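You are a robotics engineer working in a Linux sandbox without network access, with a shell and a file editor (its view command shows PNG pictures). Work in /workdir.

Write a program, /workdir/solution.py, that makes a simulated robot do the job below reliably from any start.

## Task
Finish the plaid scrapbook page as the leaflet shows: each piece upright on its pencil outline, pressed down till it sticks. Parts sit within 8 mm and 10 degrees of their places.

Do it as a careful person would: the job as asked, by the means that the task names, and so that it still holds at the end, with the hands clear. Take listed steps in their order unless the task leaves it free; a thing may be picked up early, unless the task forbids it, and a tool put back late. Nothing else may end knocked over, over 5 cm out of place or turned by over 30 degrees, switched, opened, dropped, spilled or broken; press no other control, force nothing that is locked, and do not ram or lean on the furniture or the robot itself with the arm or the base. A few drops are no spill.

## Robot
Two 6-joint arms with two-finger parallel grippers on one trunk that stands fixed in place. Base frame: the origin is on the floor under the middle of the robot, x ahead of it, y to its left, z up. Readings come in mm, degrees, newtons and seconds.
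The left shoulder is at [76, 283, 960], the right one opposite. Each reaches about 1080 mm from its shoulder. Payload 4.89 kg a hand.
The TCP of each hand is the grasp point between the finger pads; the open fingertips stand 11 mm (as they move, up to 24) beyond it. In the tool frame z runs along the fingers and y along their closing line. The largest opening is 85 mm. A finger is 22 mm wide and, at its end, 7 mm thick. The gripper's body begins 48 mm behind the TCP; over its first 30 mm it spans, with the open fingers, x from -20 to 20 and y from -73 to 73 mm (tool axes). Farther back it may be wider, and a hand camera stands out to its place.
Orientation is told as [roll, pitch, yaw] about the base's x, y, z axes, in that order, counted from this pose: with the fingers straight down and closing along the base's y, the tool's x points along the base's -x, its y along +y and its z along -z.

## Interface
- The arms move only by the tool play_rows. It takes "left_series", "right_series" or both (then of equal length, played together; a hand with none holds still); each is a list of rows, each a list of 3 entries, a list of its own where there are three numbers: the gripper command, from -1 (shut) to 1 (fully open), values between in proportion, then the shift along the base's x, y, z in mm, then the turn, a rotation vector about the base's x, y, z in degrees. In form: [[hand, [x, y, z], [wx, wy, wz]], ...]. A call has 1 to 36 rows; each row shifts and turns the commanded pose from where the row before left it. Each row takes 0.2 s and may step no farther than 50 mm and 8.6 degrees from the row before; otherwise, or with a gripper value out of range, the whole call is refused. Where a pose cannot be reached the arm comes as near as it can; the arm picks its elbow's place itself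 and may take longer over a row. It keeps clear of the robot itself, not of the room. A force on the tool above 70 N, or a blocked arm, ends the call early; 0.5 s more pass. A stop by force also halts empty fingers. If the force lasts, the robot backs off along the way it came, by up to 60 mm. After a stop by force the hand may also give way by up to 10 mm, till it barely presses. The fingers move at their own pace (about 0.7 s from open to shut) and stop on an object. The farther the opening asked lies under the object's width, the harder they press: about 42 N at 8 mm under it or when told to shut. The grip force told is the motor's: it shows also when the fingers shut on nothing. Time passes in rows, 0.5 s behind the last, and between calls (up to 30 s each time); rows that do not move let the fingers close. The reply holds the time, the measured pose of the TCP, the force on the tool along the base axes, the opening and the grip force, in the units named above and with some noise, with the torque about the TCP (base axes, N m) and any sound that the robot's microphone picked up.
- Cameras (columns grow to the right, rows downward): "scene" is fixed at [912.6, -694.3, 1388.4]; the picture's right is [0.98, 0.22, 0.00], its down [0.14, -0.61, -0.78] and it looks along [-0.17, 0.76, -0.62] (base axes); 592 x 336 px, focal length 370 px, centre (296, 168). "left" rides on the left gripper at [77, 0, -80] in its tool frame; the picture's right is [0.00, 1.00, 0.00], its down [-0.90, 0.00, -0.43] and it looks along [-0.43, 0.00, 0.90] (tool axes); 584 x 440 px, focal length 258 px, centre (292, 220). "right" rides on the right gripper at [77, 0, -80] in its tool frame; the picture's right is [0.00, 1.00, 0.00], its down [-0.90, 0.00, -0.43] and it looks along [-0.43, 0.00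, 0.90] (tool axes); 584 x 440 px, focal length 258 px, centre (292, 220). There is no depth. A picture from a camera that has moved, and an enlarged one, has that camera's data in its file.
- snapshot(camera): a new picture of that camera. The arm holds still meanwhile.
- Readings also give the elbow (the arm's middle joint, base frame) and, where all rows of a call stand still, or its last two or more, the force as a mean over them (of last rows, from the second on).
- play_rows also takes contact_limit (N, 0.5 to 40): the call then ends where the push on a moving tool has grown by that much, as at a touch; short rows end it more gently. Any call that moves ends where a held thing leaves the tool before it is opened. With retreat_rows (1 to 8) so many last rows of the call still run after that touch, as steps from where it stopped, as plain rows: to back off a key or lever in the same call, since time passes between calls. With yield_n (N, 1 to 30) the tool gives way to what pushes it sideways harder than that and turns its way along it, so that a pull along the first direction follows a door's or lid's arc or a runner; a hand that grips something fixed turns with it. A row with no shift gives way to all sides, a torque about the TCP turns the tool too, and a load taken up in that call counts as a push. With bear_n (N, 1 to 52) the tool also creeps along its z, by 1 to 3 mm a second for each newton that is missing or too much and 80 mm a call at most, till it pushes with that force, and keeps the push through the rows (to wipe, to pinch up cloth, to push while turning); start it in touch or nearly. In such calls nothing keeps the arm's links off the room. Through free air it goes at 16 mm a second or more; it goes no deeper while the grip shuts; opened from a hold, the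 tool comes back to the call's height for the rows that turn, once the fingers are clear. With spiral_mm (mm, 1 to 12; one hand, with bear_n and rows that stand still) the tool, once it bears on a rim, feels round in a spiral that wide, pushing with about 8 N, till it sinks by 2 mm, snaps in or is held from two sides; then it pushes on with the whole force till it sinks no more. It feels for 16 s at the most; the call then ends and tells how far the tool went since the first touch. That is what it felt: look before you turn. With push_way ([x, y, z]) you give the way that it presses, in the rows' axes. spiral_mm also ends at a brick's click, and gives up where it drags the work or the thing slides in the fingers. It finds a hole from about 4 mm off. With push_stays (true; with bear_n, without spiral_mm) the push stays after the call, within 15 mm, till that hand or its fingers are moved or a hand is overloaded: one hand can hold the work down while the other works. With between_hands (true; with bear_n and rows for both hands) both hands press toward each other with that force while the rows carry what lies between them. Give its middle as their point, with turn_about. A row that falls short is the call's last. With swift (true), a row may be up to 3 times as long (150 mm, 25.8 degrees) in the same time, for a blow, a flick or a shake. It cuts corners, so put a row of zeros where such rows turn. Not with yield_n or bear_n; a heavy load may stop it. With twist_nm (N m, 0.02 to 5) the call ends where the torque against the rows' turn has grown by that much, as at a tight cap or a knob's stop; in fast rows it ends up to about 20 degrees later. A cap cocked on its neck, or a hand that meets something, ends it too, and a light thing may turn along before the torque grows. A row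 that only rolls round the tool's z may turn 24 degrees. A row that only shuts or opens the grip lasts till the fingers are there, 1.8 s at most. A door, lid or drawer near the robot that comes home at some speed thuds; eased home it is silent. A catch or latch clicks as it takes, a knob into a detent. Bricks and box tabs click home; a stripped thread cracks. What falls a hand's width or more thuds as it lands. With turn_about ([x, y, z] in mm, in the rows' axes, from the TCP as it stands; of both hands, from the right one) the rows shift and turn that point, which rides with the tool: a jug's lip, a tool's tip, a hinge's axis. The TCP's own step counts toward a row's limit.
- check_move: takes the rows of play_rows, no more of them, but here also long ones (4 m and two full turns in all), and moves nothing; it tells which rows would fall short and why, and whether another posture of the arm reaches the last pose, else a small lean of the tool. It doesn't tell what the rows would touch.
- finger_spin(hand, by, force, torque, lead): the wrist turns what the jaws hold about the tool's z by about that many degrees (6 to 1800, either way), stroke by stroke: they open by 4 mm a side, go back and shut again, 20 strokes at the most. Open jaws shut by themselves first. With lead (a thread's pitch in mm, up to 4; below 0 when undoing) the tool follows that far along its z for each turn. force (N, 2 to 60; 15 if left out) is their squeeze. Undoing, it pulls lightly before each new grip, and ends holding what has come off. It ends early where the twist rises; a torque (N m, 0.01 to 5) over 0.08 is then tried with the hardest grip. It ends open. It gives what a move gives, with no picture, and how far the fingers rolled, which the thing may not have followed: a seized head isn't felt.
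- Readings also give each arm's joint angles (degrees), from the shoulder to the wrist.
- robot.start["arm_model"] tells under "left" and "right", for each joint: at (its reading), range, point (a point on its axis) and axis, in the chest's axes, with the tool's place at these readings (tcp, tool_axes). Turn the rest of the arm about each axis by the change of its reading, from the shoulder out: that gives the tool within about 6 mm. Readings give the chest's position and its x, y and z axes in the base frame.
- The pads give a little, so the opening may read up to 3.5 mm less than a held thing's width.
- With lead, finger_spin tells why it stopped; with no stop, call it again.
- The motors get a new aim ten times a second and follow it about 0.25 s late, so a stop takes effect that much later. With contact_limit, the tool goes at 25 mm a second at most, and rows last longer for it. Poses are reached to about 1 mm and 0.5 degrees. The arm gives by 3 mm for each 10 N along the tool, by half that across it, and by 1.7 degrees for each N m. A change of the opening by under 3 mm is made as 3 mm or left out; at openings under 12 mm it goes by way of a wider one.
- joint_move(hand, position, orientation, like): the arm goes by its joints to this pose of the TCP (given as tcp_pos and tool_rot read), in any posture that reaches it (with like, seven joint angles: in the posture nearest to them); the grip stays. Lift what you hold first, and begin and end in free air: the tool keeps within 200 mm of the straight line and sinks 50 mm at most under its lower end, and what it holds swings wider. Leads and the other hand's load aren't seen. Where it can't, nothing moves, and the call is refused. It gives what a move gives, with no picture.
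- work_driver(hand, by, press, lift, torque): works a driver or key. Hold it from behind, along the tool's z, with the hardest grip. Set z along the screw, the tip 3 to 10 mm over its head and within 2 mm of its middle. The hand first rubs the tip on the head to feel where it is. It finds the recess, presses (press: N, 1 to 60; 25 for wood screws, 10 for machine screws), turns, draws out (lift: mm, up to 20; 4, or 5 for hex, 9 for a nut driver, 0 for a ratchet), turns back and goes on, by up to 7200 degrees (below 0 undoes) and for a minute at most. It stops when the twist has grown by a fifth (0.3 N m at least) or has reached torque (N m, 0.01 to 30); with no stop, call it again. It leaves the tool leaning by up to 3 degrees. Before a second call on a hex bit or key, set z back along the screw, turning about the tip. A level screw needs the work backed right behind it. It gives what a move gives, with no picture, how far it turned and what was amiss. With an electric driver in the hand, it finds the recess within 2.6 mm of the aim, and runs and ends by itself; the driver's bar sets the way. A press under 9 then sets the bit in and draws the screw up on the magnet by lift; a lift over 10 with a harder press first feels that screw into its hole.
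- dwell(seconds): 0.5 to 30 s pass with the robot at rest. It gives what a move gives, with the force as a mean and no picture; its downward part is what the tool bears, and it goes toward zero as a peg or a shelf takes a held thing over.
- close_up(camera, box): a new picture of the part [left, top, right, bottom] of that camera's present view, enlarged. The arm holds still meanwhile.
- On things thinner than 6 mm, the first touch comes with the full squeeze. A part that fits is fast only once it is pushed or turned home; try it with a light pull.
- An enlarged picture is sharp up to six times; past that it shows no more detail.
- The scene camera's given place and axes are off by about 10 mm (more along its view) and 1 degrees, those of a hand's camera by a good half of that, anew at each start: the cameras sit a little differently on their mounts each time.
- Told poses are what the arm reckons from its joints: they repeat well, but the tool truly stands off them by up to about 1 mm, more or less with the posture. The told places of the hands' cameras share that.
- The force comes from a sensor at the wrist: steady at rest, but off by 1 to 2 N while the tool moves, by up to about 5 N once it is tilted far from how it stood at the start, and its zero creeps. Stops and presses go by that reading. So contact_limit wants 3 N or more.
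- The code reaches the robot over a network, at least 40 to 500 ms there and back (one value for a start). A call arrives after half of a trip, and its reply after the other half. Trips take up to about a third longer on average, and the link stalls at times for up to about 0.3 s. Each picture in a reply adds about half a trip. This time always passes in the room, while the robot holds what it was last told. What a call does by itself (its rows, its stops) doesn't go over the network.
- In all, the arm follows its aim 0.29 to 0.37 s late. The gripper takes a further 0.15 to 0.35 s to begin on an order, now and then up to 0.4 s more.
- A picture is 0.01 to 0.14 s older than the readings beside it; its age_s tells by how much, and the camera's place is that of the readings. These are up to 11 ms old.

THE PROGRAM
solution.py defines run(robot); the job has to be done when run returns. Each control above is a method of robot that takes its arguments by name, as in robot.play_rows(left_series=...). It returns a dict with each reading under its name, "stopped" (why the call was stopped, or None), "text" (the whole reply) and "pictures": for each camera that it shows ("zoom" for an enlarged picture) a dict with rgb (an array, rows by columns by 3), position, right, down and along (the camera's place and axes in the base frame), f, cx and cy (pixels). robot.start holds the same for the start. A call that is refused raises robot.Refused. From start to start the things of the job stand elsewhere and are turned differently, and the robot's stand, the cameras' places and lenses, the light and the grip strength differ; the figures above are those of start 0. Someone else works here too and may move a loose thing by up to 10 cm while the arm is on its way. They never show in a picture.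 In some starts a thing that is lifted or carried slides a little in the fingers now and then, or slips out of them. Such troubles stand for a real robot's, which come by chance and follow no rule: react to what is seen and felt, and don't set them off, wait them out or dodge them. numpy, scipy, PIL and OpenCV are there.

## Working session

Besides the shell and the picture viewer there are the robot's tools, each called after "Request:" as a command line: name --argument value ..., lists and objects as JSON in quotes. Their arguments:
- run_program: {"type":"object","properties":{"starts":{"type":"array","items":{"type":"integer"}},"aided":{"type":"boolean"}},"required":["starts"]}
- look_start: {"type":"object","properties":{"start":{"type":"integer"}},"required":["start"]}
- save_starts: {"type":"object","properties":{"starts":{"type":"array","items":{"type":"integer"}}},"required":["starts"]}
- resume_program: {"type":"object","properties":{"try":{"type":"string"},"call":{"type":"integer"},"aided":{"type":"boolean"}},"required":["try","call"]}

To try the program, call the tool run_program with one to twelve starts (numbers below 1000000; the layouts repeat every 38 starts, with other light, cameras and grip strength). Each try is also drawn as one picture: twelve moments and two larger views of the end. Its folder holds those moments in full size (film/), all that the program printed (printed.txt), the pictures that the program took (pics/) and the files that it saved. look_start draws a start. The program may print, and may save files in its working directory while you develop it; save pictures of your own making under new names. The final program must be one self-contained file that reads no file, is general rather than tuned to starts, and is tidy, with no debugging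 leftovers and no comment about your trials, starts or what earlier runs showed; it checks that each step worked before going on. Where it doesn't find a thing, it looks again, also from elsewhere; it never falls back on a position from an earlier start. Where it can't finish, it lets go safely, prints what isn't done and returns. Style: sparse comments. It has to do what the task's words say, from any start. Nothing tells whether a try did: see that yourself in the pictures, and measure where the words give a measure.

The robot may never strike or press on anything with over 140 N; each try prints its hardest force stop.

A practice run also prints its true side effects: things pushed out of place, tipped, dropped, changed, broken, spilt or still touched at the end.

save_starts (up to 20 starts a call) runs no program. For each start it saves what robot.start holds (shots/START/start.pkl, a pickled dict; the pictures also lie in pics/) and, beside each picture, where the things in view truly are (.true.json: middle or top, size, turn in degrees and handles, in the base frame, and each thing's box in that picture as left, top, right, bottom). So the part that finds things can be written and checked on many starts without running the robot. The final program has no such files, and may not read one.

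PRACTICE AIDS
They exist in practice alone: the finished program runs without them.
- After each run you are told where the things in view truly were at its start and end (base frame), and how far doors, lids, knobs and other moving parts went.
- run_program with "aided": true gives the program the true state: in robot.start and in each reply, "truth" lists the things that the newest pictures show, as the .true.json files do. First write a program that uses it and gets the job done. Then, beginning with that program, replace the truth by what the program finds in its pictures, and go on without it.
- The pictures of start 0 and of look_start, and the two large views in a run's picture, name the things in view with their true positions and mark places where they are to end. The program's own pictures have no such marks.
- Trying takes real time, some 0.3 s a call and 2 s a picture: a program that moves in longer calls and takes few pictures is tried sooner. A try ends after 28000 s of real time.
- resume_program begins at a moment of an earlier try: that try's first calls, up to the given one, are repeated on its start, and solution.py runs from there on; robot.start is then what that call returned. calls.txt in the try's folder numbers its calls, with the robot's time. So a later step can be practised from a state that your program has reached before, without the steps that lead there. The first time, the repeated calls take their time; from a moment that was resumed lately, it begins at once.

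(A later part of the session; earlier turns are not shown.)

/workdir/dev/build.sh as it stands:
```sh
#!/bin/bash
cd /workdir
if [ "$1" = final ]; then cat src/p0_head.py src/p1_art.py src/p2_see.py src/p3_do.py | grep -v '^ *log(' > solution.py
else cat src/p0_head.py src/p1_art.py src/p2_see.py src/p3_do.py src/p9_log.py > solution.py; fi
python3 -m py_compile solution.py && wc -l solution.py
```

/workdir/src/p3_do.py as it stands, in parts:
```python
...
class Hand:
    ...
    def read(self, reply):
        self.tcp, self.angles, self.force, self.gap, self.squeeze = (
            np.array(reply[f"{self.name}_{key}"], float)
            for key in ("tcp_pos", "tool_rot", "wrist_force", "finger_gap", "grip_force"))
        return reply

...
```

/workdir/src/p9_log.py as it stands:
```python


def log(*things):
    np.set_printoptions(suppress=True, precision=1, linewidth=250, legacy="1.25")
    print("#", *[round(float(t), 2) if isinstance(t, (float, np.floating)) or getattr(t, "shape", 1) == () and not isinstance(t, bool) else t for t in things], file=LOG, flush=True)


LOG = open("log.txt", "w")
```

Request:
run_program --starts '[0,1]'

```text
start 0: the program crashed; ended at 5 s after 3 calls; force stops 0; side effects: none; picture: runs/016_start0/film.png
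truly, at the start (base frame, mm): chipboard bauble middle [601.0, 325.0, 755.0], turned -45.0 degrees; striped ornament middle [527.0, 251.0, 755.0], turned -45.0 degrees; chipboard bell middle [453.0, 177.0, 755.0], turned -45.0 degrees; chipboard bow middle [647.0, 272.0, 755.0], turned -45.0 degrees; chipboard bow middle [576.0, 201.0, 755.0], turned -45.0 degrees; chipboard bow middle [505.0, 131.0, 755.0], turned -45.0 degrees; matted snapshot middle [509.0, 375.0, 755.0], turned -45.0 degrees; matted snapshot middle [407.0, 272.0, 755.0], turned -45.0 degrees; title banner middle [1008.0, -74.0, 755.0], turned -45.0 degrees; letter j tile middle [969.0, -163.0, 755.0], turned -45.0 degrees; letter u tile middle [877.0, -71.0, 755.0], turned -45.0 degrees; letter l tile middle [1015.0, -209.0, 755.0], turned -45.0 degrees; letter y tile middle [923.0, -117.0, 755.0], turned -45.0 degrees; date tag middle [824.0, -166.0, 755.0], turned -45.0 degrees; snowflake disc middle [891.0, -233.0, 755.0], turned -45.0 degrees; snowflake disc middle [939.0, -281.0, 755.0], turned -45.0 degrees
truly, at the end (base frame, mm): chipboard bauble middle [601.0, 325.0, 755.0], turned -45.0 degrees; striped ornament middle [527.0, 251.0, 755.0], turned -45.0 degrees; chipboard bell middle [453.0, 177.0, 755.0], turned -45.0 degrees; chipboard bow middle [647.0, 272.0, 755.0], turned -45.0 degrees; chipboard bow middle [576.0, 201.0, 755.0], turned -45.0 degrees; chipboard bow middle [505.0, 131.0, 755.0], turned -45.0 degrees; matted snapshot middle [509.0, 375.0, 755.0], turned -45.0 degrees; matted snapshot middle [407.0, 272.0, 755.0], turned -45.0 degrees; title banner middle [1008.0, -74.0, 755.0], turned -45.0 degrees; letter j tile middle [969.0, -163.0, 755.0], turned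 -45.0 degrees; letter u tile middle [877.0, -71.0, 755.0], turned -45.0 degrees; letter l tile middle [1015.0, -209.0, 755.0], turned -45.0 degrees; letter y tile middle [923.0, -117.0, 755.0], turned -45.0 degrees; date tag middle [824.0, -166.0, 755.0], turned -45.0 degrees; snowflake disc middle [891.0, -233.0, 755.0], turned -45.0 degrees; snowflake disc middle [939.0, -281.0, 755.0], turned -45.0 degrees
Traceback (most recent call last):
  File "solution.py", line 886, in run
    job.make_page()
    ~~~~~~~~~~~~~^^
  File "solution.py", line 870, in make_page
    self.set_up()
    ~~~~~~~~~~~^^
  File "solution.py", line 654, in set_up
    view = hand.look_from(np.array([x, y, 1280 - hand.floor]), yaw)
  File "solution.py", line 610, in look_from
    return self.look()
           ~~~~~~~~~^^
  File "solution.py", line 597, in look
    picture = self.read(self.robot.snapshot(camera=self.name))["pictures"][self.name]
              ~~~~~~~~~^^^^^^^^^^^^^^^^^^^^^^^^^^^^^^^^^^^^^^^
  File "solution.py", line 513, in read
    self.tcp, self.angles, self.force, self.gap, self.squeeze = (
    ^^^^^^^^^^^^^^^^^^^^^^^^^^^^^^^^^^^^^^^^^^^^^^^^^^^^^^^^^
  File "solution.py", line 514, in <genexpr>
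    np.array(reply[f"{self.name}_{key}"], float)
             ~~~~~^^^^^^^^^^^^^^^^^^^^^^
KeyError: 'right_tcp_pos'

start 1: the program crashed; ended at 5 s after 3 calls; force stops 0; side effects: none; picture: runs/016_start1/film.png
truly, at the start (base frame, mm): chipboard bauble middle [566.0, 290.0, 755.0], turned -45.0 degrees; striped ornament middle [492.0, 216.0, 755.0], turned -45.0 degrees; chipboard bell middle [417.0, 141.0, 755.0], turned -45.0 degrees; chipboard bow middle [611.0, 237.0, 755.0], turned -45.0 degrees; chipboard bow middle [541.0, 166.0, 755.0], turned -45.0 degrees; chipboard bow middle [470.0, 95.0, 755.0], turned -45.0 degrees; matted snapshot middle [474.0, 339.0, 755.0], turned -45.0 degrees; matted snapshot middle [371.0, 237.0, 755.0], turned -45.0 degrees; title banner middle [972.0, -110.0, 755.0], turned -45.0 degrees; letter j tile middle [933.0, -198.0, 755.0], turned -45.0 degrees; letter u tile middle [841.0, -106.0, 755.0], turned -45.0 degrees; letter l tile middle [979.0, -244.0, 755.0], turned -45.0 degrees; letter y tile middle [887.0, -152.0, 755.0], turned -45.0 degrees; date tag middle [788.0, -202.0, 755.0], turned -45.0 degrees; snowflake disc middle [856.0, -269.0, 755.0], turned -45.0 degrees; snowflake disc middle [904.0, -317.0, 755.0], turned -45.0 degrees
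truly, at the end (base frame, mm): chipboard bauble middle [566.0, 290.0, 755.0], turned -45.0 degrees; striped ornament middle [492.0, 216.0, 755.0], turned -45.0 degrees; chipboard bell middle [417.0, 141.0, 755.0], turned -45.0 degrees; chipboard bow middle [611.0, 237.0, 755.0], turned -45.0 degrees; chipboard bow middle [541.0, 166.0, 755.0], turned -45.0 degrees; chipboard bow middle [470.0, 95.0, 755.0], turned -45.0 degrees; matted snapshot middle [474.0, 339.0, 755.0], turned -45.0 degrees; matted snapshot middle [371.0, 237.0, 755.0], turned -45.0 degrees; title banner middle [972.0, -110.0, 755.0], turned -45.0 degrees; letter j tile middle [933.0, -198.0, 755.0], turned -45.0 degrees; letter u tile middle [841.0, -106.0, 755.0], turned -45.0 degrees; letter l tile middle [979.0, -244.0, 755.0], turned -45.0 degrees; letter y tile middle [887.0, -152.0, 755.0], turned -45.0 degrees; date tag middle [788.0, -202.0, 755.0], turned -45.0 degrees; snowflake disc middle [856.0, -269.0, 755.0], turned -45.0 degrees; snowflake disc middle [904.0, -317.0, 755.0], turned -45.0 degrees
Traceback (most recent call last):
  File "solution.py", line 886, in run
    job.make_page()
    ~~~~~~~~~~~~~^^
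  File "solution.py", line 870, in make_page
    self.set_up()
    ~~~~~~~~~~~^^
  File "solution.py", line 654, in set_up
    view = hand.look_from(np.array([x, y, 1280 - hand.floor]), yaw)
  File "solution.py", line 610, in look_from
    return self.look()
           ~~~~~~~~~^^
  File "solution.py", line 597, in look
    picture = self.read(self.robot.snapshot(camera=self.name))["pictures"][self.name]
              ~~~~~~~~~^^^^^^^^^^^^^^^^^^^^^^^^^^^^^^^^^^^^^^^
  File "solution.py", line 513, in read
    self.tcp, self.angles, self.force, self.gap, self.squeeze = (
    ^^^^^^^^^^^^^^^^^^^^^^^^^^^^^^^^^^^^^^^^^^^^^^^^^^^^^^^^^
  File "solution.py", line 514, in <genexpr>
    np.array(reply[f"{self.name}_{key}"], float)
             ~~~~~^^^^^^^^^^^^^^^^^^^^^^
KeyError: 'right_tcp_pos'
```

```bash
cd /workdir && python3 - <<'E'
import re
p='src/p3_do.py'; s=open(p).read()
s=s.replace('''picture = self.read(self.robot.snapshot(camera=self.name))["pictures"][self.name]''','''picture = self.robot.snapshot(camera=self.name)["pictures"][self.name]''')
open(p,'w').write(s)
E
dev/build.sh
```

```text
903 solution.py
```

Request:
run_program --starts '[0,1]'

```text
start 0: the program ran to its end; ended at 607 s after 309 calls; force stops 0; side effects: none; picture: runs/017_start0/film.png
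truly, at the start (base frame, mm): chipboard bauble middle [601.0, 325.0, 755.0], turned -45.0 degrees; striped ornament middle [527.0, 251.0, 755.0], turned -45.0 degrees; chipboard bell middle [453.0, 177.0, 755.0], turned -45.0 degrees; chipboard bow middle [647.0, 272.0, 755.0], turned -45.0 degrees; chipboard bow middle [576.0, 201.0, 755.0], turned -45.0 degrees; chipboard bow middle [505.0, 131.0, 755.0], turned -45.0 degrees; matted snapshot middle [509.0, 375.0, 755.0], turned -45.0 degrees; matted snapshot middle [407.0, 272.0, 755.0], turned -45.0 degrees; title banner middle [1008.0, -74.0, 755.0], turned -45.0 degrees; letter j tile middle [969.0, -163.0, 755.0], turned -45.0 degrees; letter u tile middle [877.0, -71.0, 755.0], turned -45.0 degrees; letter l tile middle [1015.0, -209.0, 755.0], turned -45.0 degrees; letter y tile middle [923.0, -117.0, 755.0], turned -45.0 degrees; date tag middle [824.0, -166.0, 755.0], turned -45.0 degrees; snowflake disc middle [891.0, -233.0, 755.0], turned -45.0 degrees; snowflake disc middle [939.0, -281.0, 755.0], turned -45.0 degrees
truly, at the end (base frame, mm): chipboard bauble middle [743.0, 51.0, 750.0], turned -44.0 degrees; striped ornament middle [735.0, -29.0, 750.0], turned -45.0 degrees; chipboard bell middle [814.0, -22.0, 750.0], turned -43.0 degrees; chipboard bow middle [780.0, 87.0, 750.0], turned -45.0 degrees; chipboard bow middle [771.0, 7.0, 750.0], turned -45.0 degrees; chipboard bow middle [845.0, 13.0, 750.0], turned -45.0 degrees; matted snapshot middle [706.0, 200.0, 750.0], turned -39.0 degrees; matted snapshot middle [750.0, 147.0, 750.0], turned -50.0 degrees; title banner middle [674.0, 120.0, 750.0], turned -45.0 degrees; letter j tile middle [603.0, 126.0, 750.0], turned -45.0 degrees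; letter u tile middle [629.0, 100.0, 750.0], turned -45.0 degrees; letter l tile middle [655.0, 74.0, 750.0], turned -46.0 degrees; letter y tile middle [681.0, 49.0, 750.0], turned -45.0 degrees; date tag middle [586.0, 47.0, 750.0], turned -42.0 degrees; snowflake disc middle [650.0, -29.0, 750.0], turned -45.0 degrees; snowflake disc middle [725.0, -104.0, 750.0], turned -46.0 degrees
All pieces are pressed down on their outlines.

start 1: the program ran to its end; ended at 888 s after 388 calls; force stops 0; side effects: none; picture: runs/017_start1/film.png
truly, at the start (base frame, mm): chipboard bauble middle [566.0, 290.0, 755.0], turned -45.0 degrees; striped ornament middle [492.0, 216.0, 755.0], turned -45.0 degrees; chipboard bell middle [417.0, 141.0, 755.0], turned -45.0 degrees; chipboard bow middle [611.0, 237.0, 755.0], turned -45.0 degrees; chipboard bow middle [541.0, 166.0, 755.0], turned -45.0 degrees; chipboard bow middle [470.0, 95.0, 755.0], turned -45.0 degrees; matted snapshot middle [474.0, 339.0, 755.0], turned -45.0 degrees; matted snapshot middle [371.0, 237.0, 755.0], turned -45.0 degrees; title banner middle [972.0, -110.0, 755.0], turned -45.0 degrees; letter j tile middle [933.0, -198.0, 755.0], turned -45.0 degrees; letter u tile middle [841.0, -106.0, 755.0], turned -45.0 degrees; letter l tile middle [979.0, -244.0, 755.0], turned -45.0 degrees; letter y tile middle [887.0, -152.0, 755.0], turned -45.0 degrees; date tag middle [788.0, -202.0, 755.0], turned -45.0 degrees; snowflake disc middle [856.0, -269.0, 755.0], turned -45.0 degrees; snowflake disc middle [904.0, -317.0, 755.0], turned -45.0 degrees
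truly, at the end (base frame, mm): chipboard bauble middle [707.0, 13.0, 750.0], turned -45.0 degrees; striped ornament middle [698.0, -67.0, 750.0], turned -44.0 degrees; chipboard bell middle [773.0, -59.0, 750.0], turned -45.0 degrees; chipboard bow middle [743.0, 51.0, 750.0], turned -44.0 degrees; chipboard bow middle [734.0, -30.0, 750.0], turned -45.0 degrees; chipboard bow middle [807.0, -24.0, 750.0], turned -45.0 degrees; matted snapshot middle [666.0, 165.0, 750.0], turned -40.0 degrees; matted snapshot middle [710.0, 110.0, 750.0], turned -48.0 degrees; title banner middle [636.0, 83.0, 750.0], turned -45.0 degrees; letter j tile middle [565.0, 88.0, 750.0], turned -45.0 degrees; letter u tile middle [591.0, 62.0, 750.0], turned -45.0 degrees; letter l tile middle [618.0, 36.0, 750.0], turned -45.0 degrees; letter y tile middle [644.0, 10.0, 750.0], turned -45.0 degrees; date tag middle [549.0, 10.0, 750.0], turned -42.0 degrees; snowflake disc middle [613.0, -67.0, 750.0], turned -45.0 degrees; snowflake disc middle [688.0, -141.0, 750.0], turned -44.0 degrees
wreath snapshot: the right hand didn't get where it was sent
wreath snapshot: it isn't where it should be
wreath snapshot: it isn't where it should be
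wreath snapshot: the page has moved
wreath snapshot: it isn't where it should be
All pieces are pressed down on their outlines.
```

```bash
cd /workdir && cat runs/017_start0/log.txt | cut -c1-260
```

```text
# survey [('letter J', 0.91, array([335.,  23.,   0.])), ('disc', 0.89, array([330., -82.,   0.])), ('bauble', 0.89, array([-270.,  105.,    0.])), ('disc', 0.88, array([399., -82.,   0.])), ('letter U', 0.88, array([204.,  23.,   0.])), ('striped ornament', 0
# tree snapshot left (0, 8, 0, 57) 0 0 seen 0.85 [-369.5   75.1   -0.2] 10.35
# grip 57.4 20.3 depth 7.21 [-0.1  0.1  0.3]
# page 0.95 [ 0.1 -0.1  0. ]
# held 0.79 [ 0.5  0.3 -0.5]
# down True 0.32 [0.  0.7 0.9]
# page 0.95 [ 0.2 -0.   0. ]
# lying 0.85 [ 2.3 -0.3  0.5] 4.63
# press [-6.6  2.1 24.2] 4.62
# wreath snapshot left (0, 10, 0, 57) 0 0 seen 0.86 [-370.2  -69.3   -0.2] 9.87
# grip 57.4 19.8 depth 7.16 [-0.3  0.1  0.2]
# page 0.94 [ 0.1  0.5 -0.1]
# held 0.8 [0.5 0.1 0.1]
# down True 0.46 [0.4 0.2 0.8]
# page 0.95 [-0.  0.  0.]
# lying 0.87 [ 1.4  1.6 -0.9] 4.48
# press [-6.3  2.4 25.1] 4.62
# bell left (0, -19, 0, 42) 0 0 seen 0.92 [-270.  -107.3    0.4] 13.58
# grip 42.2 16.5 depth 6.28 [0.4 0.1 0.4]
# page 0.91 [ 0.2  0.2 -0.1]
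# held 0.87 [-1.2  1.   2.6]
# down True 1.91 [0.5 0.3 1. ]
# page 0.93 [-0.1 -0.1  0. ]
# lying 0.92 [ 0.7  2.5 -0.8] 5.68
# press [-6.   4.2 25.4] 4.13
# striped ornament left (0, 1, 0, 42) 0 0 seen 0.95 [-270.5   -1.5   -0. ] 11.53
# grip 41.4 19.8 depth 6.42 [-0.7  0.4  0.4]
# page 0.9 [0.3 0.4 0. ]
# held 0.94 [-0.6 -0.6 -0.2]
# down True -0.0 [0.  1.1 0.7]
# page 0.92 [ 0.1 -0.  -0. ]
# lying 0.95 [0.1 0.7 0.6] 4.83
# press [-6.7  4.3 26. ] 4.47
# bauble left (0, 3, 0, 42) 0 0 seen 0.98 [-270.5  102.5   -0.4] 12.11
# grip 41.4 20.0 depth 7.03 [-0.2  0.2  0.3]
# page 0.95 [ 0.6 -0.1  0. ]
# held 0.94 [ 0.3 -0.2 -0.1]
# down True -0.0 [0.1 0.2 1.1]
# page 0.96 [-0.3  0.   0. ]
# lying 0.95 [-0.3  0.6  0.9] 4.18
# press [-7.2  3.8 26.1] 4.42
# bow left (0, 3, 0, 38) 0 0 seen 0.96 [-200.7   97.8   -0.1] 12.36
# grip 37.6 20.2 depth 5.4 [0.  0.5 0.5]
# page 0.95 [ 0.8  0.4 -0. ]
# held 0.94 [-0.5 -0.3  0.3]
# down True 0.18 [0.6 0.2 0.9]
# page 0.95 [-0.2 -0.2  0. ]
# lying 0.94 [-0.3  0.6 -0.2] 4.31
# press [-6.8  3.1 25.8] 4.28
# bow left (0, 3, 0, 38) 0 0 seen 0.96 [-201.3   -2.4    0.1] 12.65
# grip 37.6 20.3 depth 6.52 [0.1 0.1 0.9]
# page 0.94 [0.5 0.1 0. ]
# held 0.94 [-0.6 -0.1 -1. ]
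# down True 0.01 [0.2 0.6 1.1]
# page 0.95 [-0.8 -0.2 -0. ]
# lying 0.94 [0.1 0.6 0.1] 5.44
# press [-7.   3.7 25.4] 4.23
# bow left (0, 3, 0, 38) 0 0 seen 0.96 [-201.1 -103.    -0. ] 13.81
# grip 37.6 16.5 depth 6.52 [0.2 0.2 0.3]
# page 0.93 [0.3 0.4 0. ]
# held 0.92 [ 0.5 -1.4 -0.3]
# down True 1.91 [0.1 0.3 1.3]
# page 0.94 [-0.1  0.1 -0. ]
# lying 0.95 [-0.   2.7  0. ] 4.05
# press [-6.5  3.4 24.7] 4.03
# banner left (-25, 0, 90, 26) 0 45 seen 0.78 [298.4 109.   -0.2] 9.85
# grip 25.8 20.6 depth 6.23 [0.8 0.7 1.1]
# page 0.95 [ 0.8 -0.5 -0.1]
# held 0.79 [-0.2  0.4 -0.8]
# down True 1.57 [1.  0.6 1.4]
# page 0.96 [ 0.2 -0.2 -0. ]
# lying 0.81 [-0.2  0.2  0.3] 5.44
# press [-6.2  2.7 24. ] 4.7
# letter L right (0, 0, 0, 29) 180 25 seen 0.98 [397.3  21.9   0.2] 12.05
# grip 29.3 20.7 depth 6.1 [0.4 0.3 2.5]
# page 0.96 [0.1 2.  0.3]
# held 0.95 [-0.2 -2.4  0.7]
# down True 0.7 [0.6 0.2 1. ]
# page 0.95 [-0.1  0.   0. ]
# lying 0.97 [-0.3  0.3 -0.4] 5.6
# press [-7.2 -5.3 26.1] 4.37
# letter J right (0, 0, 0, 29) 180 15 seen 0.99 [332.5  17.8  -0.1] 11.19
# grip 28.9 20.3 depth 6.47 [ 0.1 -0.2  0.6]
# page 0.93 [-0.1  0.4 -0. ]
# held 0.96 [ 1.2 -1.   0.3]
# down True 0.34 [ 0.7 -0.1  1.1]
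# page 0.93 [ 0.2  0.  -0. ]
# lying 0.98 [-0.2 -0.5  0.3] 4.34
# press [-5.2 -4.3 24.8] 4.12
# letter Y right (0, 0, 90, 38) 0 15 seen 0.97 [267.5  17.2   0. ] 12.21
# grip 38.0 20.0 depth 6.37 [0.  0.7 0.2]
# page 0.96 [-0.3  0.3  0. ]
# held 0.89 [2.3 0.2 0.2]
# down True 0.42 [0.4 0.4 0.6]
# page 0.96 [-0.1 -0.3  0. ]
# lying 0.95 [-0.7  0.   0. ] 5.59
# press [-6.9 -4.6 25.7] 4.2
# letter U right (0, 0, 90, 38) 180 0 seen 0.96 [202.7  17.8   0.1] 10.51
# grip 38.0 20.4 depth 5.81 [-0.4  0.1  0.3]
# page 0.95 [ 0.7  0.6 -0.1]
# held 0.86 [-0.9 -0.3  0.1]
# down True 0.29 [-0.1 -0.3  0.5]
# page 0.95 [-0.3  0.1  0.1]
# lying 0.95 [ 0.5 -0.4  0.5] 5.28
# press [-6.4 -5.1 26.4] 3.97
# disc right (0, 0, 0, 34) 0 0 seen 0.96 [327.1 -87.9   0.1] 10.67
# grip 33.8 20.7 depth 6.79 [-0.5  0.   0.3]
# page 0.87 [-0.8  0.7  0. ]
# held 0.92 [ 1.  -0.8 -0.5]
# down True 0.04 [0.4 0.  0.5]
# page 0.89 [ 0.2 -0.4 -0.1]
# lying 0.94 [ 0.1  0.2 -0.3] 4.72
# press [-4.5 -3.2 23.5] 4.05
# disc right (0, 0, 0, 34) 0 0 seen 0.96 [395.8 -88.    0.3] 10.66
# grip 33.8 20.2 depth 6.26 [-0.2  0.3  0.6]
# page 0.83 [-0.3  0.3  0. ]
# held 0.93 [ 0.6 -0.2  0. ]
# down True -0.02 [-0.3  0.   1.1]
# page 0.89 [ 0.3 -0.1  0. ]
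# lying 0.94 [-0.3  0.6 -1.1] 4.43
# press [-4.5 -1.9 24.7] 4.17
# tag right (0, 0, 90, 44) 180 0 seen 0.83 [232.8 -88.5  -0. ] 9.44
# grip 44.1 20.4 depth 6.26 [-0.6  0.   0.5]
# page 0.94 [ 0.9  0.7 -0.1]
# held 0.66 [-1.4 -0.9 -0. ]
# down True -0.06 [-0.1  0.1  0.8]
# page 0.94 [-0.2  0.  -0. ]
# lying 0.83 [ 0.8 -0.2  0.2] 4.74
# press [-5.5 -4.4 24.8] 4.37
# review tree snapshot [(0.83, array([ 2.5, -0.6,  0.5]))]
# review wreath snapshot [(0.85, array([ 1.6,  1.3, -0.8]))]
# review bell [(0.92, array([2.4, 2.6, 1.9]))]
# review striped ornament [(0.95, array([-0.1,  0.6,  0.5]))]
# review bauble [(0.95, array([-0.4,  0. ,  0.8]))]
# review bow [(0.91, array([-0.4,  0.3, -0.4]))]
# review bow [(0.92, array([ 0.1,  0.7, -0.3]))]
# review bow [(0.0, array([ -3. ,  -1.5, -15. ]))]
# review banner [(0.81, array([ 0.2,  0.3, -0. ]))]
# review letter L [(0.95, array([-0.1,  0.6, -0.7]))]
# review letter J [(0.95, array([0. , 0.1, 0.1]))]
# review letter Y [(0.93, array([-0.7,  0.5, -0.2]))]
# review letter U [(0.93, array([0.7, 0.1, 1. ]))]
# review disc [(0.92, array([ 0.2,  0.4, -0.3]))]
# review disc [(0.92, array([-0.5,  0.5, -1.2]))]
# review tag [(0.76, array([0.8, 0.1, 0.1]))]
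# review bow [(0.21, array([ -5.6, -17.4,  20.9]))]
# review bow [(0.93, array([-0.1,  1.8, -1. ]))]
```

View /workdir/runs/017_start0/film.png

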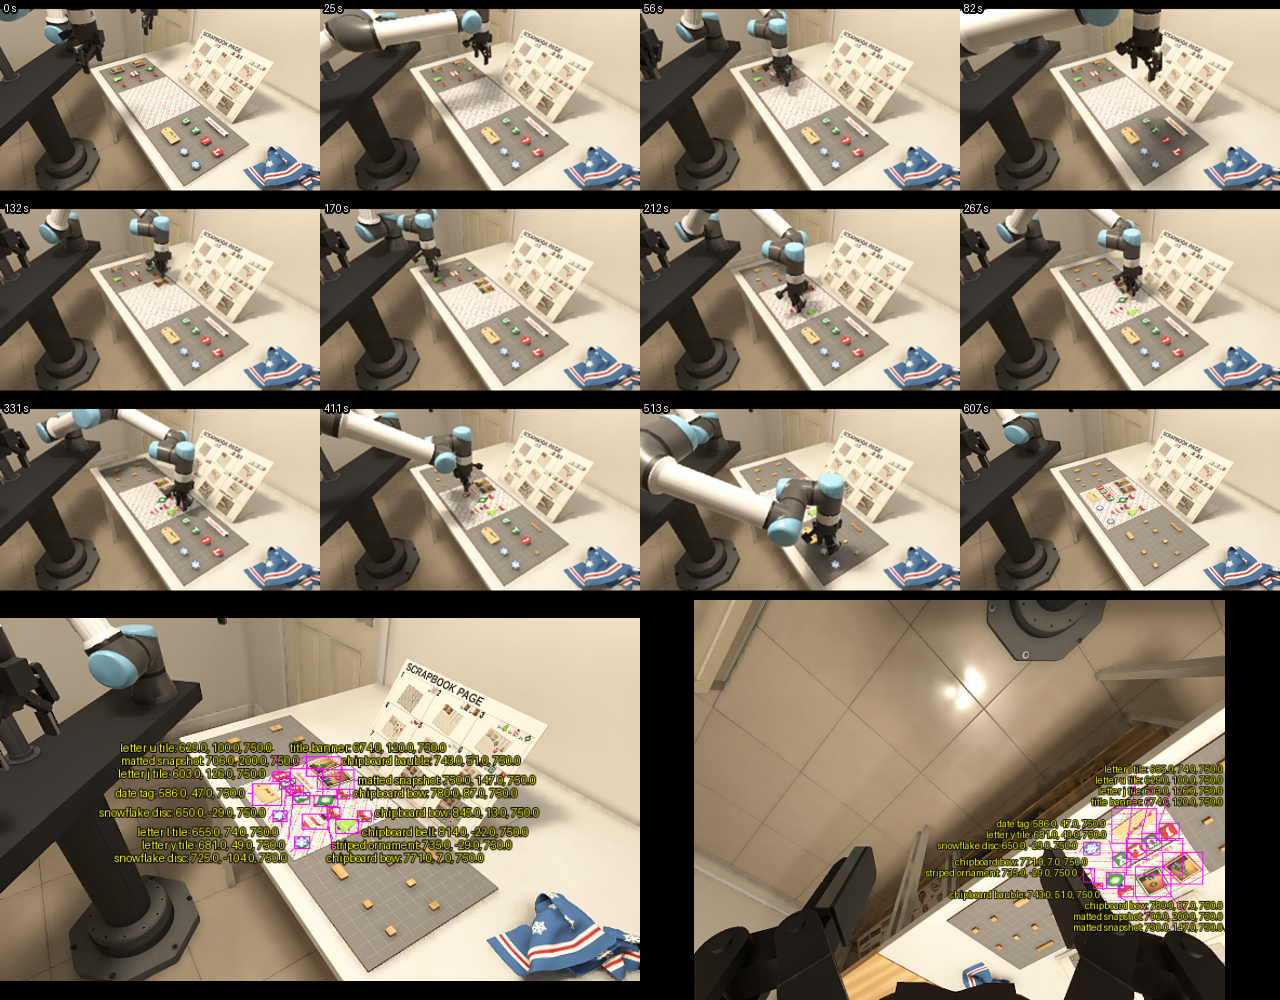

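```bash
cd /workdir && head -50 runs/017_start1/log.txt | cut -c1-900; ls runs/017_start1/pics | head -80 | tr '\n' ' '; ls runs/017_start1
```

```text
# survey [('striped ornament', 0.92, array([-270.,    1.,   -0.])), ('bauble', 0.9, array([-270.,  106.,   -0.])), ('letter J', 0.9, array([336.,  19.,  -0.])), ('bow', 0.89, array([-200., -100.,    0.])), ('bow', 0.88, array([-200.,    0.,    0.])), ('disc', 0.87, array([331., -86.,  -0.])), ('disc', 0.87, array([399., -86.,  -0.])), ('wreath snapshot', 0.87, array([-371.,  -70.,   -0.])), ('bow', 0.85, array([-200.,  101.,   -1.])), ('letter L', 0.85, array([401.,  19.,  -0.])), ('letter U', 0.84, array([205.,  20.,  -0.])), ('letter Y', 0.83, array([270.,  19.,  -0.])), ('tree snapshot', 0.81, array([-371.,   76.,   -0.])), ('tag', 0.77, array([235., -86.,  -0.])), ('bell', 0.76, array([-271., -105.,    1.])), ('banner', 0.7, array([300., 110.,  -0.]))]
# tree snapshot right (0, 8, 0, 57) 0 0 seen 0.86 [-369.3   74.8   -0.2] 9.56
# grip 57.3 21.8 depth 6.28 [-0.5  0.   2.9]
# page 0.95 [ 0.5 -0.9 -0.1]
# held 0.79 [0.7 0.4 0.4]
# down True 0.5 [-0.2  0.5  1.1]
# page 0.96 [-0.   0.2 -0. ]
# lying 0.86 [ 0.1  0.3 -0.4] 4.07
# press [-5.4 -3.9 25. ] 4.68
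# survey [('striped ornament', 0.91, array([-271.,    0.,    0.])), ('bauble', 0.91, array([-271.,  105.,   -0.])), ('letter J', 0.9, array([335.,  21.,   0.])), ('bow', 0.88, array([-201.,  101.,   -0.])), ('bow', 0.88, array([-201.,    0.,   -0.])), ('bow', 0.88, array([-201., -100.,    0.])), ('disc', 0.87, array([330., -85.,   0.])), ('disc', 0.87, array([398., -84.,  -0.])), ('wreath snapshot', 0.86, array([-372.,  -70.,    0.])), ('letter U', 0.86, array([204.,  21.,   0.])), ('letter Y', 0.85, array([270.,  21.,  -0.])), ('letter L', 0.84, array([400.,  21.,   0.])), ('tag', 0.77, array([234., -85.,   0.])), ('bell', 0.76, array([-271., -105.,    0.])), ('banner', 0.73, array([299., 112.,   0.]))]
# wreath snapshot left (0, 10, 0, 57) 0 0 seen 0.85 [-371.   -70.1    0. ] 9.36
# grip 56.8 21.7 depth 6.91 [0.1 0.3 0. ]
# page 0.96 [-1.3  0.5  0.1]
# held 0.84 [ 1.7  0.8 -0.2]
# down True 0.48 [0.6 0.1 0.3]
# survey [('striped ornament', 0.92, array([-270.,    0.,    0.])), ('bauble', 0.9, array([-270.,  105.,   -0.])), ('letter J', 0.9, array([336.,  19.,  -0.])), ('bow', 0.89, array([-200.,    0.,   -0.])), ('bow', 0.88, array([-200., -100.,   -0.])), ('disc', 0.88, array([330., -86.,  -0.])), ('disc', 0.87, array([399., -86.,  -0.])), ('bow', 0.87, array([-200.,  101.,   -1.])), ('letter L', 0.85, array([401.,  19.,  -0.])), ('letter U', 0.85, array([205.,  19.,   0.])), ('letter Y', 0.83, array([270.,  19.,   1.])), ('wreath snapshot', 0.79, array([44., 45.,  3.])), ('tag', 0.77, array([235., -86.,  -0.])), ('bell', 0.75, array([-270., -105.,    0.])), ('banner', 0.74, array([300., 110.,  -0.]))]
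# wreath snapshot right (0, 10, 0, 57) 180 0 seen 0.87 [42.8 45.9  3.4] 4.23
# grip 56.8 22.2 depth 3.87 [ 0.2  0.1 -0.3]
# survey [('striped ornament', 0.92, array([-271.,    1.,    0.])), ('bauble', 0.91, array([-271.,  106.,   -0.])), ('letter J', 0.9, array([335.,  21.,  -0.])), ('bow', 0.89, array([-200., -100.,   -0.])), ('disc', 0.88, array([399., -85.,  -0.])), ('disc', 0.87, array([330., -84.,  -0.])), ('bow', 0.87, array([-201.,    0.,    0.])), ('letter L', 0.85, array([400.,  21.,   0.])), ('bow', 0.85, array([-201.,  101.,   -1.])), ('letter U', 0.84, array([205.,  21.,  -0.])), ('letter Y', 0.83, array([270.,  21.,   0.])), ('wreath snapshot', 0.8, array([-46.,  81.,  -4.])), ('tag', 0.77, array([235., -85.,  -0.])), ('bell', 0.76, array([-271., -105.,    0.])), ('banner', 0.71, array([300., 112.,  -0.]))]
# wreath snapshot left (0, 10, 0, 57) 0 0 seen 0.87 [-44.3  82.4  -4.4] 4.38
# grip 57.3 21.6 depth 3.73 [ 0.4 -0.1 -0.2]
# page 0.03 [ 1.7 -1.5  0.5]
# survey [('striped ornament', 0.91, array([-271.,    4.,   -1.])), ('letter J', 0.9, array([335.,  19.,  -1.])), ('bow', 0.9, array([-201.,  -97.,   -0.])), ('bauble', 0.89, array([-270.,  109.,   -0.])), ('bow', 0.87, array([-201.,    3.,   -1.])), ('disc', 0.87, array([329., -86.,  -0.])), ('disc', 0.87, array([398., -87.,  -1.])), ('bow', 0.86, array([-200.,  104.,   -2.])), ('letter L', 0.85, array([400.,  19.,  -1.])), ('letter U', 0.84, array([205.,  20.,  -0.])), ('letter Y', 0.83, array([270.,  20.,  -1.])), ('wreath snapshot', 0.8, array([-45.,  80.,  -4.])), ('tag', 0.78, array([233., -85.,  -0.])), ('bell', 0.76, array([-271., -101.,   -1.])), ('banner', 0.71, array([300., 110.,  -1.]))]
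# wreath snapshot right (0, 10, 0, 57) 180 0 seen 0.87 [-42.2  80.1  -4.6] 4.37
# grip 56.8 22.0 depth 3.66 [-0.2 -0.1  0.2]
# survey [('striped ornament', 0.91, array([-271.,    5.,   -0.])), ('letter J', 0.9, array([335.,  20.,  -0.])), ('bauble', 0.89, array([-270.,  110.,   -1.])), ('bow', 0.88, array([-201.,  -96.,   -0.])), ('bow', 0.88, array([-201.,    4.,   -1.])), ('disc', 0.87, array([329., -85.,  -1.])), ('disc', 0.87, array([397., -86.,  -1.])), ('bow', 0.86, array([-200.,  105.,   -1.])), ('letter L', 0.85, array([400.,  20.,  -1.])), ('letter U', 0.85, array([205.,  21.,  -0.])), ('letter Y', 0.84, array([270.,  21.,  -1.])), ('wreath snapshot', 0.8, array([-46.,  81.,  -4.])), ('tag', 0.78, array([233., -85.,  -0.])), ('bell', 0.76, array([-272., -100.,    0.])), ('banner', 0.73, array([300., 111.,  -1.]))]
# wreath snapshot left (0, 10, 0, 57) 0 0 seen 0.87 [-44.4  82.4  -4.4] 4.38
# grip 56.8 21.9 depth 3.79 [0.1 0.1 0.1]
# page 0.96 [-0.7  0.6  0.1]
# held 0.84 [ 1.  -0.9 -0.6]
# down True 0.68 [0.1 0.3 0.5]
# page 0.96 [-0.5 -0.3  0. ]
# lying 0.87 [0.1 0.  0.2] 4.28
# press [-4.   3.2 24.7] 4.97
# bell left (0, -19, 0, 42) 0 0 seen 0.93 [-270.4 -101.4    0.1] 12.25
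# grip 42.1 21.9 depth 5.44 [0.2 0.1 0. ]
# page 0.94 [ 0.5  0.2 -0. ]
# held 0.88 [-2.3 -0.3  2.7]
# down True 0.38 [0.  0.5 0.4]
# page 0.95 [-0.1  0.2  0. ]
# lying 0.92 [ 0.7 -0.6 -0.6] 5.7
# press [-3.6  2.4 24.7] 4.62
# striped ornament left (0, 1, 0, 42) 0 0 seen 0.94 [-270.3    4.7   -0.5] 9.55
# grip 41.6 21.2 depth 6.72 [0.  0.1 0. ]
# page 0.94 [ 0.7 -0.1 -0. ]
# held 0.91 [-1.1 -0.7  0. ]
# down True 0.39 [-0.2  0.6  0.6]
# page 0.95 [-0.3  0.1  0. ]
# lying 0.94 [0.7 0.4 0.1] 4.65
# press [-6.1  4.6 25.1] 4.82
000_left.json 000_left.png 000_right.json 000_right.png 000_scene.json 000_scene.png 003_right.json 003_right.png 006_right.json 006_right.png 008_right.json 008_right.png 011_right.json 011_right.png 014_right.json 014_right.png 016_right.json 016_right.png 019_right.json 019_right.png 021_right.json 021_right.png 029_left.json 029_left.png 032_left.json 032_left.png 034_left.json 034_left.png 037_left.json 037_left.png 039_left.json 039_left.png 042_left.json 042_left.png 044_left.json 044_left.png 051_left.json 051_left.png 055_right.json 055_right.png 058_right.json 058_right.png 064_right.json 064_right.png 070_right.json 070_right.png 080_right.json 080_right.png 082_right.json 082_right.png 086_left.json 086_left.png 089_left.json 089_left.png 095_left.json 095_left.png 100_left.json 100_left.png 104_left.json 104_left.png 106_left.json 106_left.png 109_right.json 109_right.png 112_right.json 112_right.png 118_right.json 118_right.png 124_right.json 124_right.png 127_right.json 127_right.png 130_left.json 130_left.png 133_left.json 133_left.png 139_left.json 139_left.png 145_left.json 145_left.png calls.txt
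film
film.png
log.txt
pics
printed.txt
solution.py
```

```bash
cd /workdir && sed -n 55,150p runs/017_start1/calls.txt | tr '\n' ';'; cat dev/viz.py
```

```text
55 131.4 s snapshot;56 133.9 s play_rows;57 135.8 s play_rows;58 137.8 s play_rows;59 139.4 s play_rows;60 141.7 s play_rows;61 142.7 s play_rows;62 145.8 s play_rows;63 146.0 s snapshot;64 148.9 s play_rows;65 149.1 s snapshot;66 152.2 s play_rows;67 154.7 s play_rows;68 154.9 s snapshot;69 178.2 s play_rows;70 178.4 s snapshot;71 181.1 s play_rows;72 183.3 s play_rows;73 185.9 s play_rows;74 190.6 s play_rows;75 190.8 s snapshot;76 192.9 s play_rows;77 195.4 s play_rows;78 197.0 s play_rows;79 198.9 s play_rows;80 199.2 s snapshot;81 200.4 s play_rows;82 202.5 s play_rows;83 202.7 s snapshot;84 205.6 s play_rows;85 205.8 s snapshot;86 208.0 s play_rows;87 211.5 s play_rows;88 211.7 s snapshot;89 239.3 s play_rows;90 239.6 s snapshot;91 242.2 s play_rows;92 245.2 s play_rows;93 246.5 s play_rows;94 248.8 s play_rows;95 251.9 s play_rows;96 252.2 s snapshot;97 255.7 s play_rows;98 257.3 s play_rows;99 258.8 s play_rows;100 264.8 s play_rows;101 265.0 s snapshot;102 267.9 s play_rows;103 268.1 s snapshot;104 271.5 s play_rows;105 273.9 s play_rows;106 274.2 s snapshot;107 299.2 s play_rows;108 299.4 s snapshot;109 302.1 s play_rows;110 304.6 s play_rows;111 305.9 s play_rows;112 307.7 s play_rows;113 310.2 s play_rows;114 310.6 s snapshot;115 314.6 s play_rows;116 316.2 s play_rows;117 317.7 s play_rows;118 319.8 s play_rows;119 320.1 s snapshot;120 322.9 s play_rows;121 323.1 s snapshot;122 325.3 s play_rows;123 328.8 s play_rows;124 329.0 s snapshot;125 356.6 s play_rows;126 356.8 s snapshot;127 359.6 s play_rows;128 362.1 s play_rows;129 363.4 s play_rows;130 365.1 s play_rows;131 367.5 s play_rows;132 367.9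 s snapshot;133 371.3 s play_rows;134 373.0 s play_rows;135 374.5 s play_rows;136 380.7 s play_rows;137 380.9 s snapshot;138 383.7 s play_rows;139 384.0 s snapshot;140 387.3 s play_rows;141 389.8 s play_rows;142 390.0 s snapshot;143 413.5 s play_rows;144 413.7 s snapshot;145 416.4 s play_rows;146 418.8 s play_rows;147 420.1 s play_rows;148 421.7 s play_rows;149 424.2 s play_rows;150 424.4 s snapshot;import numpy as np, cv2, pickle
U = np.array([.70711,-.70711,0]); V = np.array([.70711,.70711,0])
def proj(p, P):
    d = P - p['position']
    z = d @ p['along']
    return np.stack([p['cx'] + p['f']*(d@p['right'])/z, p['cy'] + p['f']*(d@p['down'])/z], -1)
def rect(p, o, ur, vr, res):
    u = np.arange(ur[0], ur[1], res); v = np.arange(vr[1], vr[0], -res)
    P = o + u[None,:,None]*U + v[:,None,None]*V
    m = (proj(p, P) - .5).astype(np.float32)
    im = cv2.remap(p['rgb'], m[...,0], m[...,1], cv2.INTER_LINEAR)
    h,w = p['rgb'].shape[:2]
    ok = (m[...,0]>0)&(m[...,0]<w-1)&(m[...,1]>0)&(m[...,1]<h-1)
    return im, ok
def mosaic(ps, o, ur, vr, res):
    out=None
    for p in ps:
        im, ok = rect(p,o,ur,vr,res)
        if out is None: out = im.copy()
        out[ok]=im[ok]
    return out
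def w(name, im): cv2.imwrite('/workdir/pics/'+name+'.png', im[...,::-1] if im.ndim==3 else im)
```

```bash
cd /workdir && cat > dev/tile.py <<'E'
import sys, cv2, numpy as np, glob
d=sys.argv[1]; nums=sys.argv[2:]
ims=[]
for n in nums:
    f=sorted(glob.glob(f'/workdir/runs/{d}/pics/{int(n):03d}_*.png'))[0]
    im=cv2.imread(f); im=cv2.resize(im,(584,440)); cv2.putText(im,f.split('/')[-1],(5,20),0,.6,(0,255,255),2); ims.append(im)
while len(ims)%3: ims.append(ims[0]*0)
cv2.imwrite('/workdir/pics/tile.png',np.vstack([np.hstack(ims[i:i+3]) for i in range(0,len(ims),3)]))
E
ls runs/017_start1/pics/*.png | xargs -n1 basename | sed -n 18,50p | tr '\n' ' '; python3 dev/tile.py 017_start1 89 95 100 104 112 118 133 139 145
```

```text
044_left.png 051_left.png 055_right.png 058_right.png 064_right.png 070_right.png 080_right.png 082_right.png 086_left.png 089_left.png 095_left.png 100_left.png 104_left.png 106_left.png 109_right.png 112_right.png 118_right.png 124_right.png 127_right.png 130_left.png 133_left.png 139_left.png 145_left.png 147_left.png 150_right.png 153_right.png 159_right.png 165_right.png 167_right.png 170_left.png 173_left.png 179_left.png 184_left.png 
```

View /workdir/pics/tile.png

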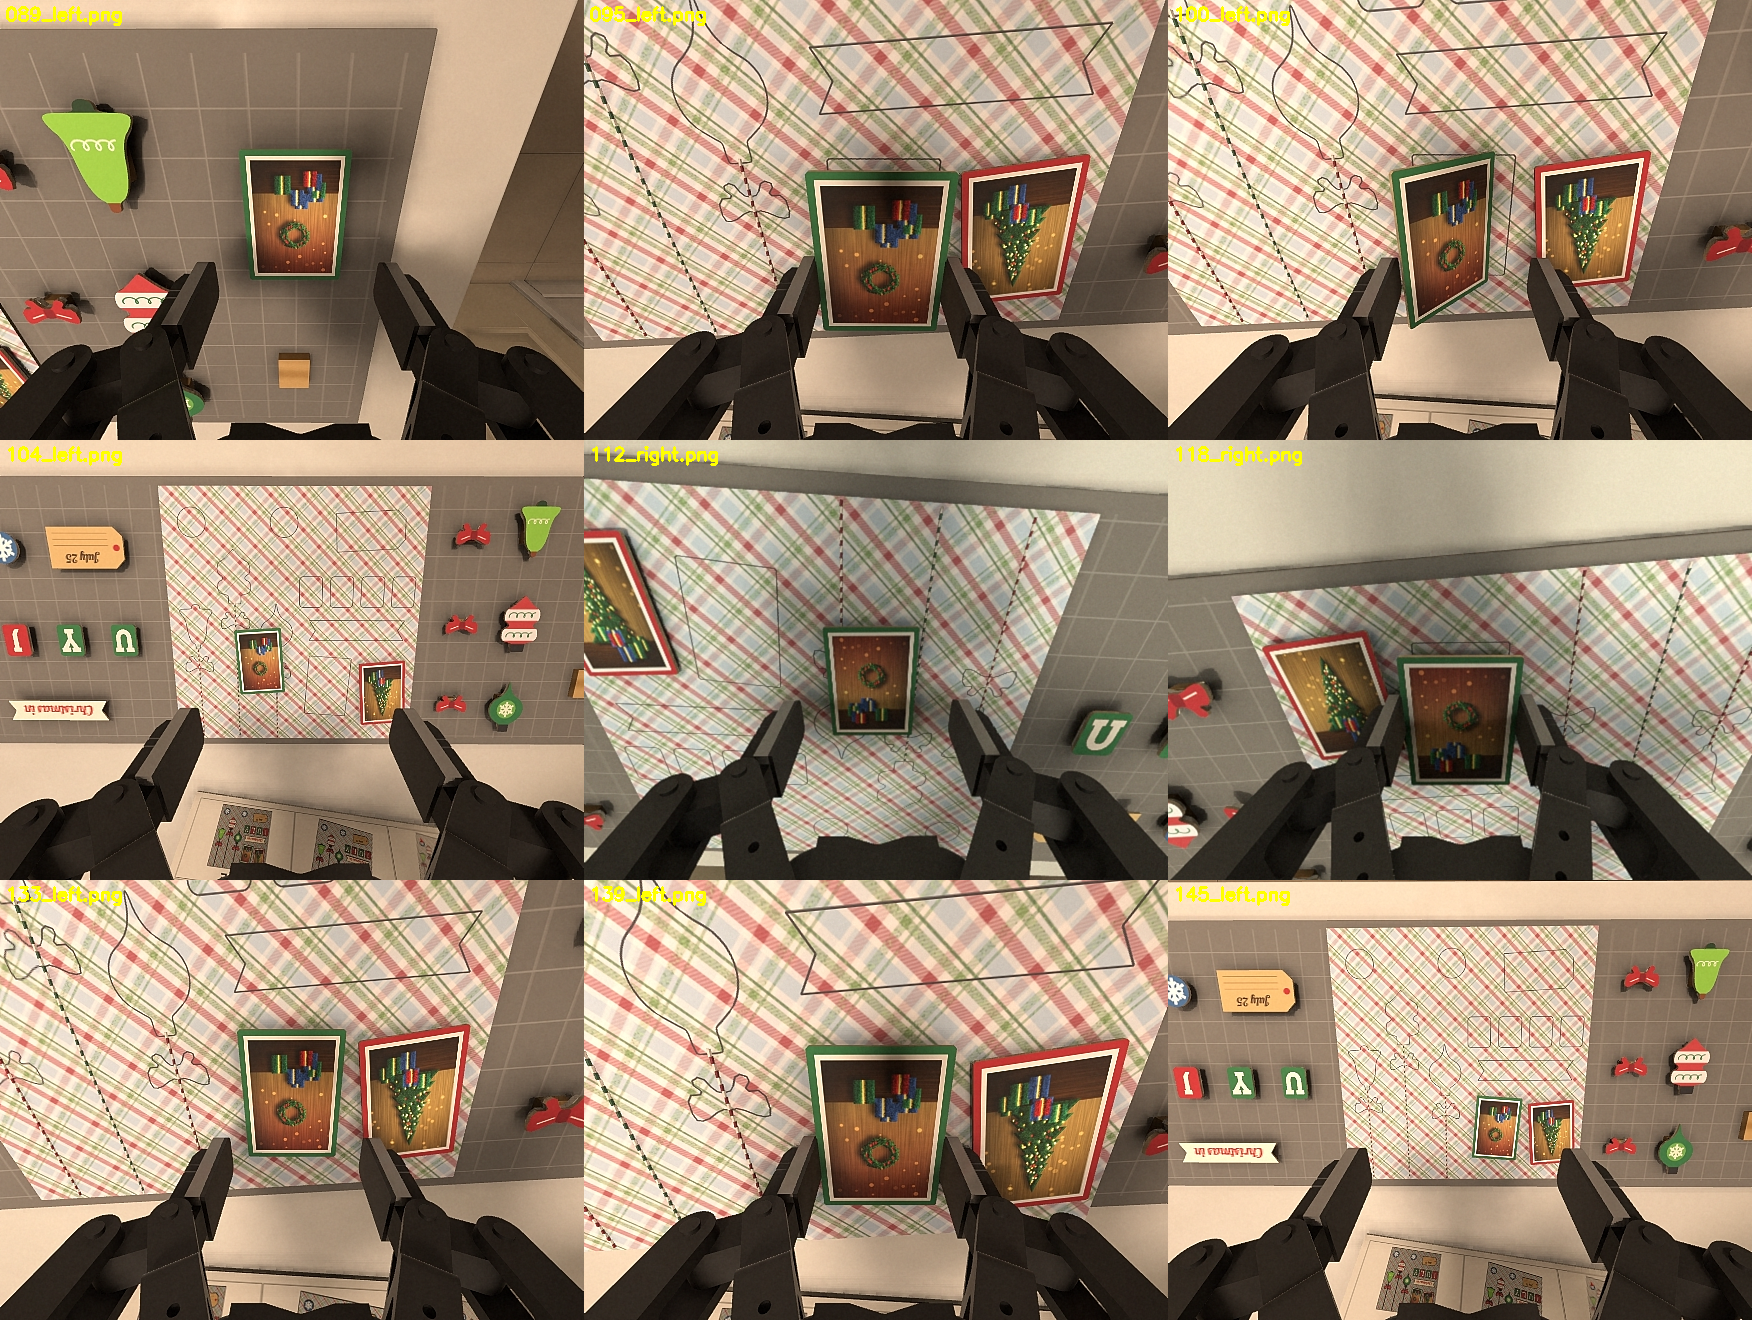

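```bash
cd /workdir && python3 - <<'E'
import cv2, numpy as np
a=[cv2.resize(cv2.imread(f'runs/017_start1/pics/{n}_left.png')[130:350,190:410],None,fx=3.6,fy=3.6,interpolation=cv2.INTER_CUBIC) for n in ('095','100')]
a=[np.uint8(255*(x/255)**.6) for x in a]
cv2.imwrite('pics/z.png',np.hstack(a))
E
cat runs/017_start1/printed.txt | head -20; sed -n 70,90p runs/017_start1/calls.txt | tr '\n' ';'
```

```text
wreath snapshot: the right hand didn't get where it was sent
wreath snapshot: it isn't where it should be
wreath snapshot: it isn't where it should be
wreath snapshot: the page has moved
wreath snapshot: it isn't where it should be
All pieces are pressed down on their outlines.
70 178.4 s snapshot;71 181.1 s play_rows;72 183.3 s play_rows;73 185.9 s play_rows;74 190.6 s play_rows;75 190.8 s snapshot;76 192.9 s play_rows;77 195.4 s play_rows;78 197.0 s play_rows;79 198.9 s play_rows;80 199.2 s snapshot;81 200.4 s play_rows;82 202.5 s play_rows;83 202.7 s snapshot;84 205.6 s play_rows;85 205.8 s snapshot;86 208.0 s play_rows;87 211.5 s play_rows;88 211.7 s snapshot;89 239.3 s play_rows;90 239.6 s snapshot;
```

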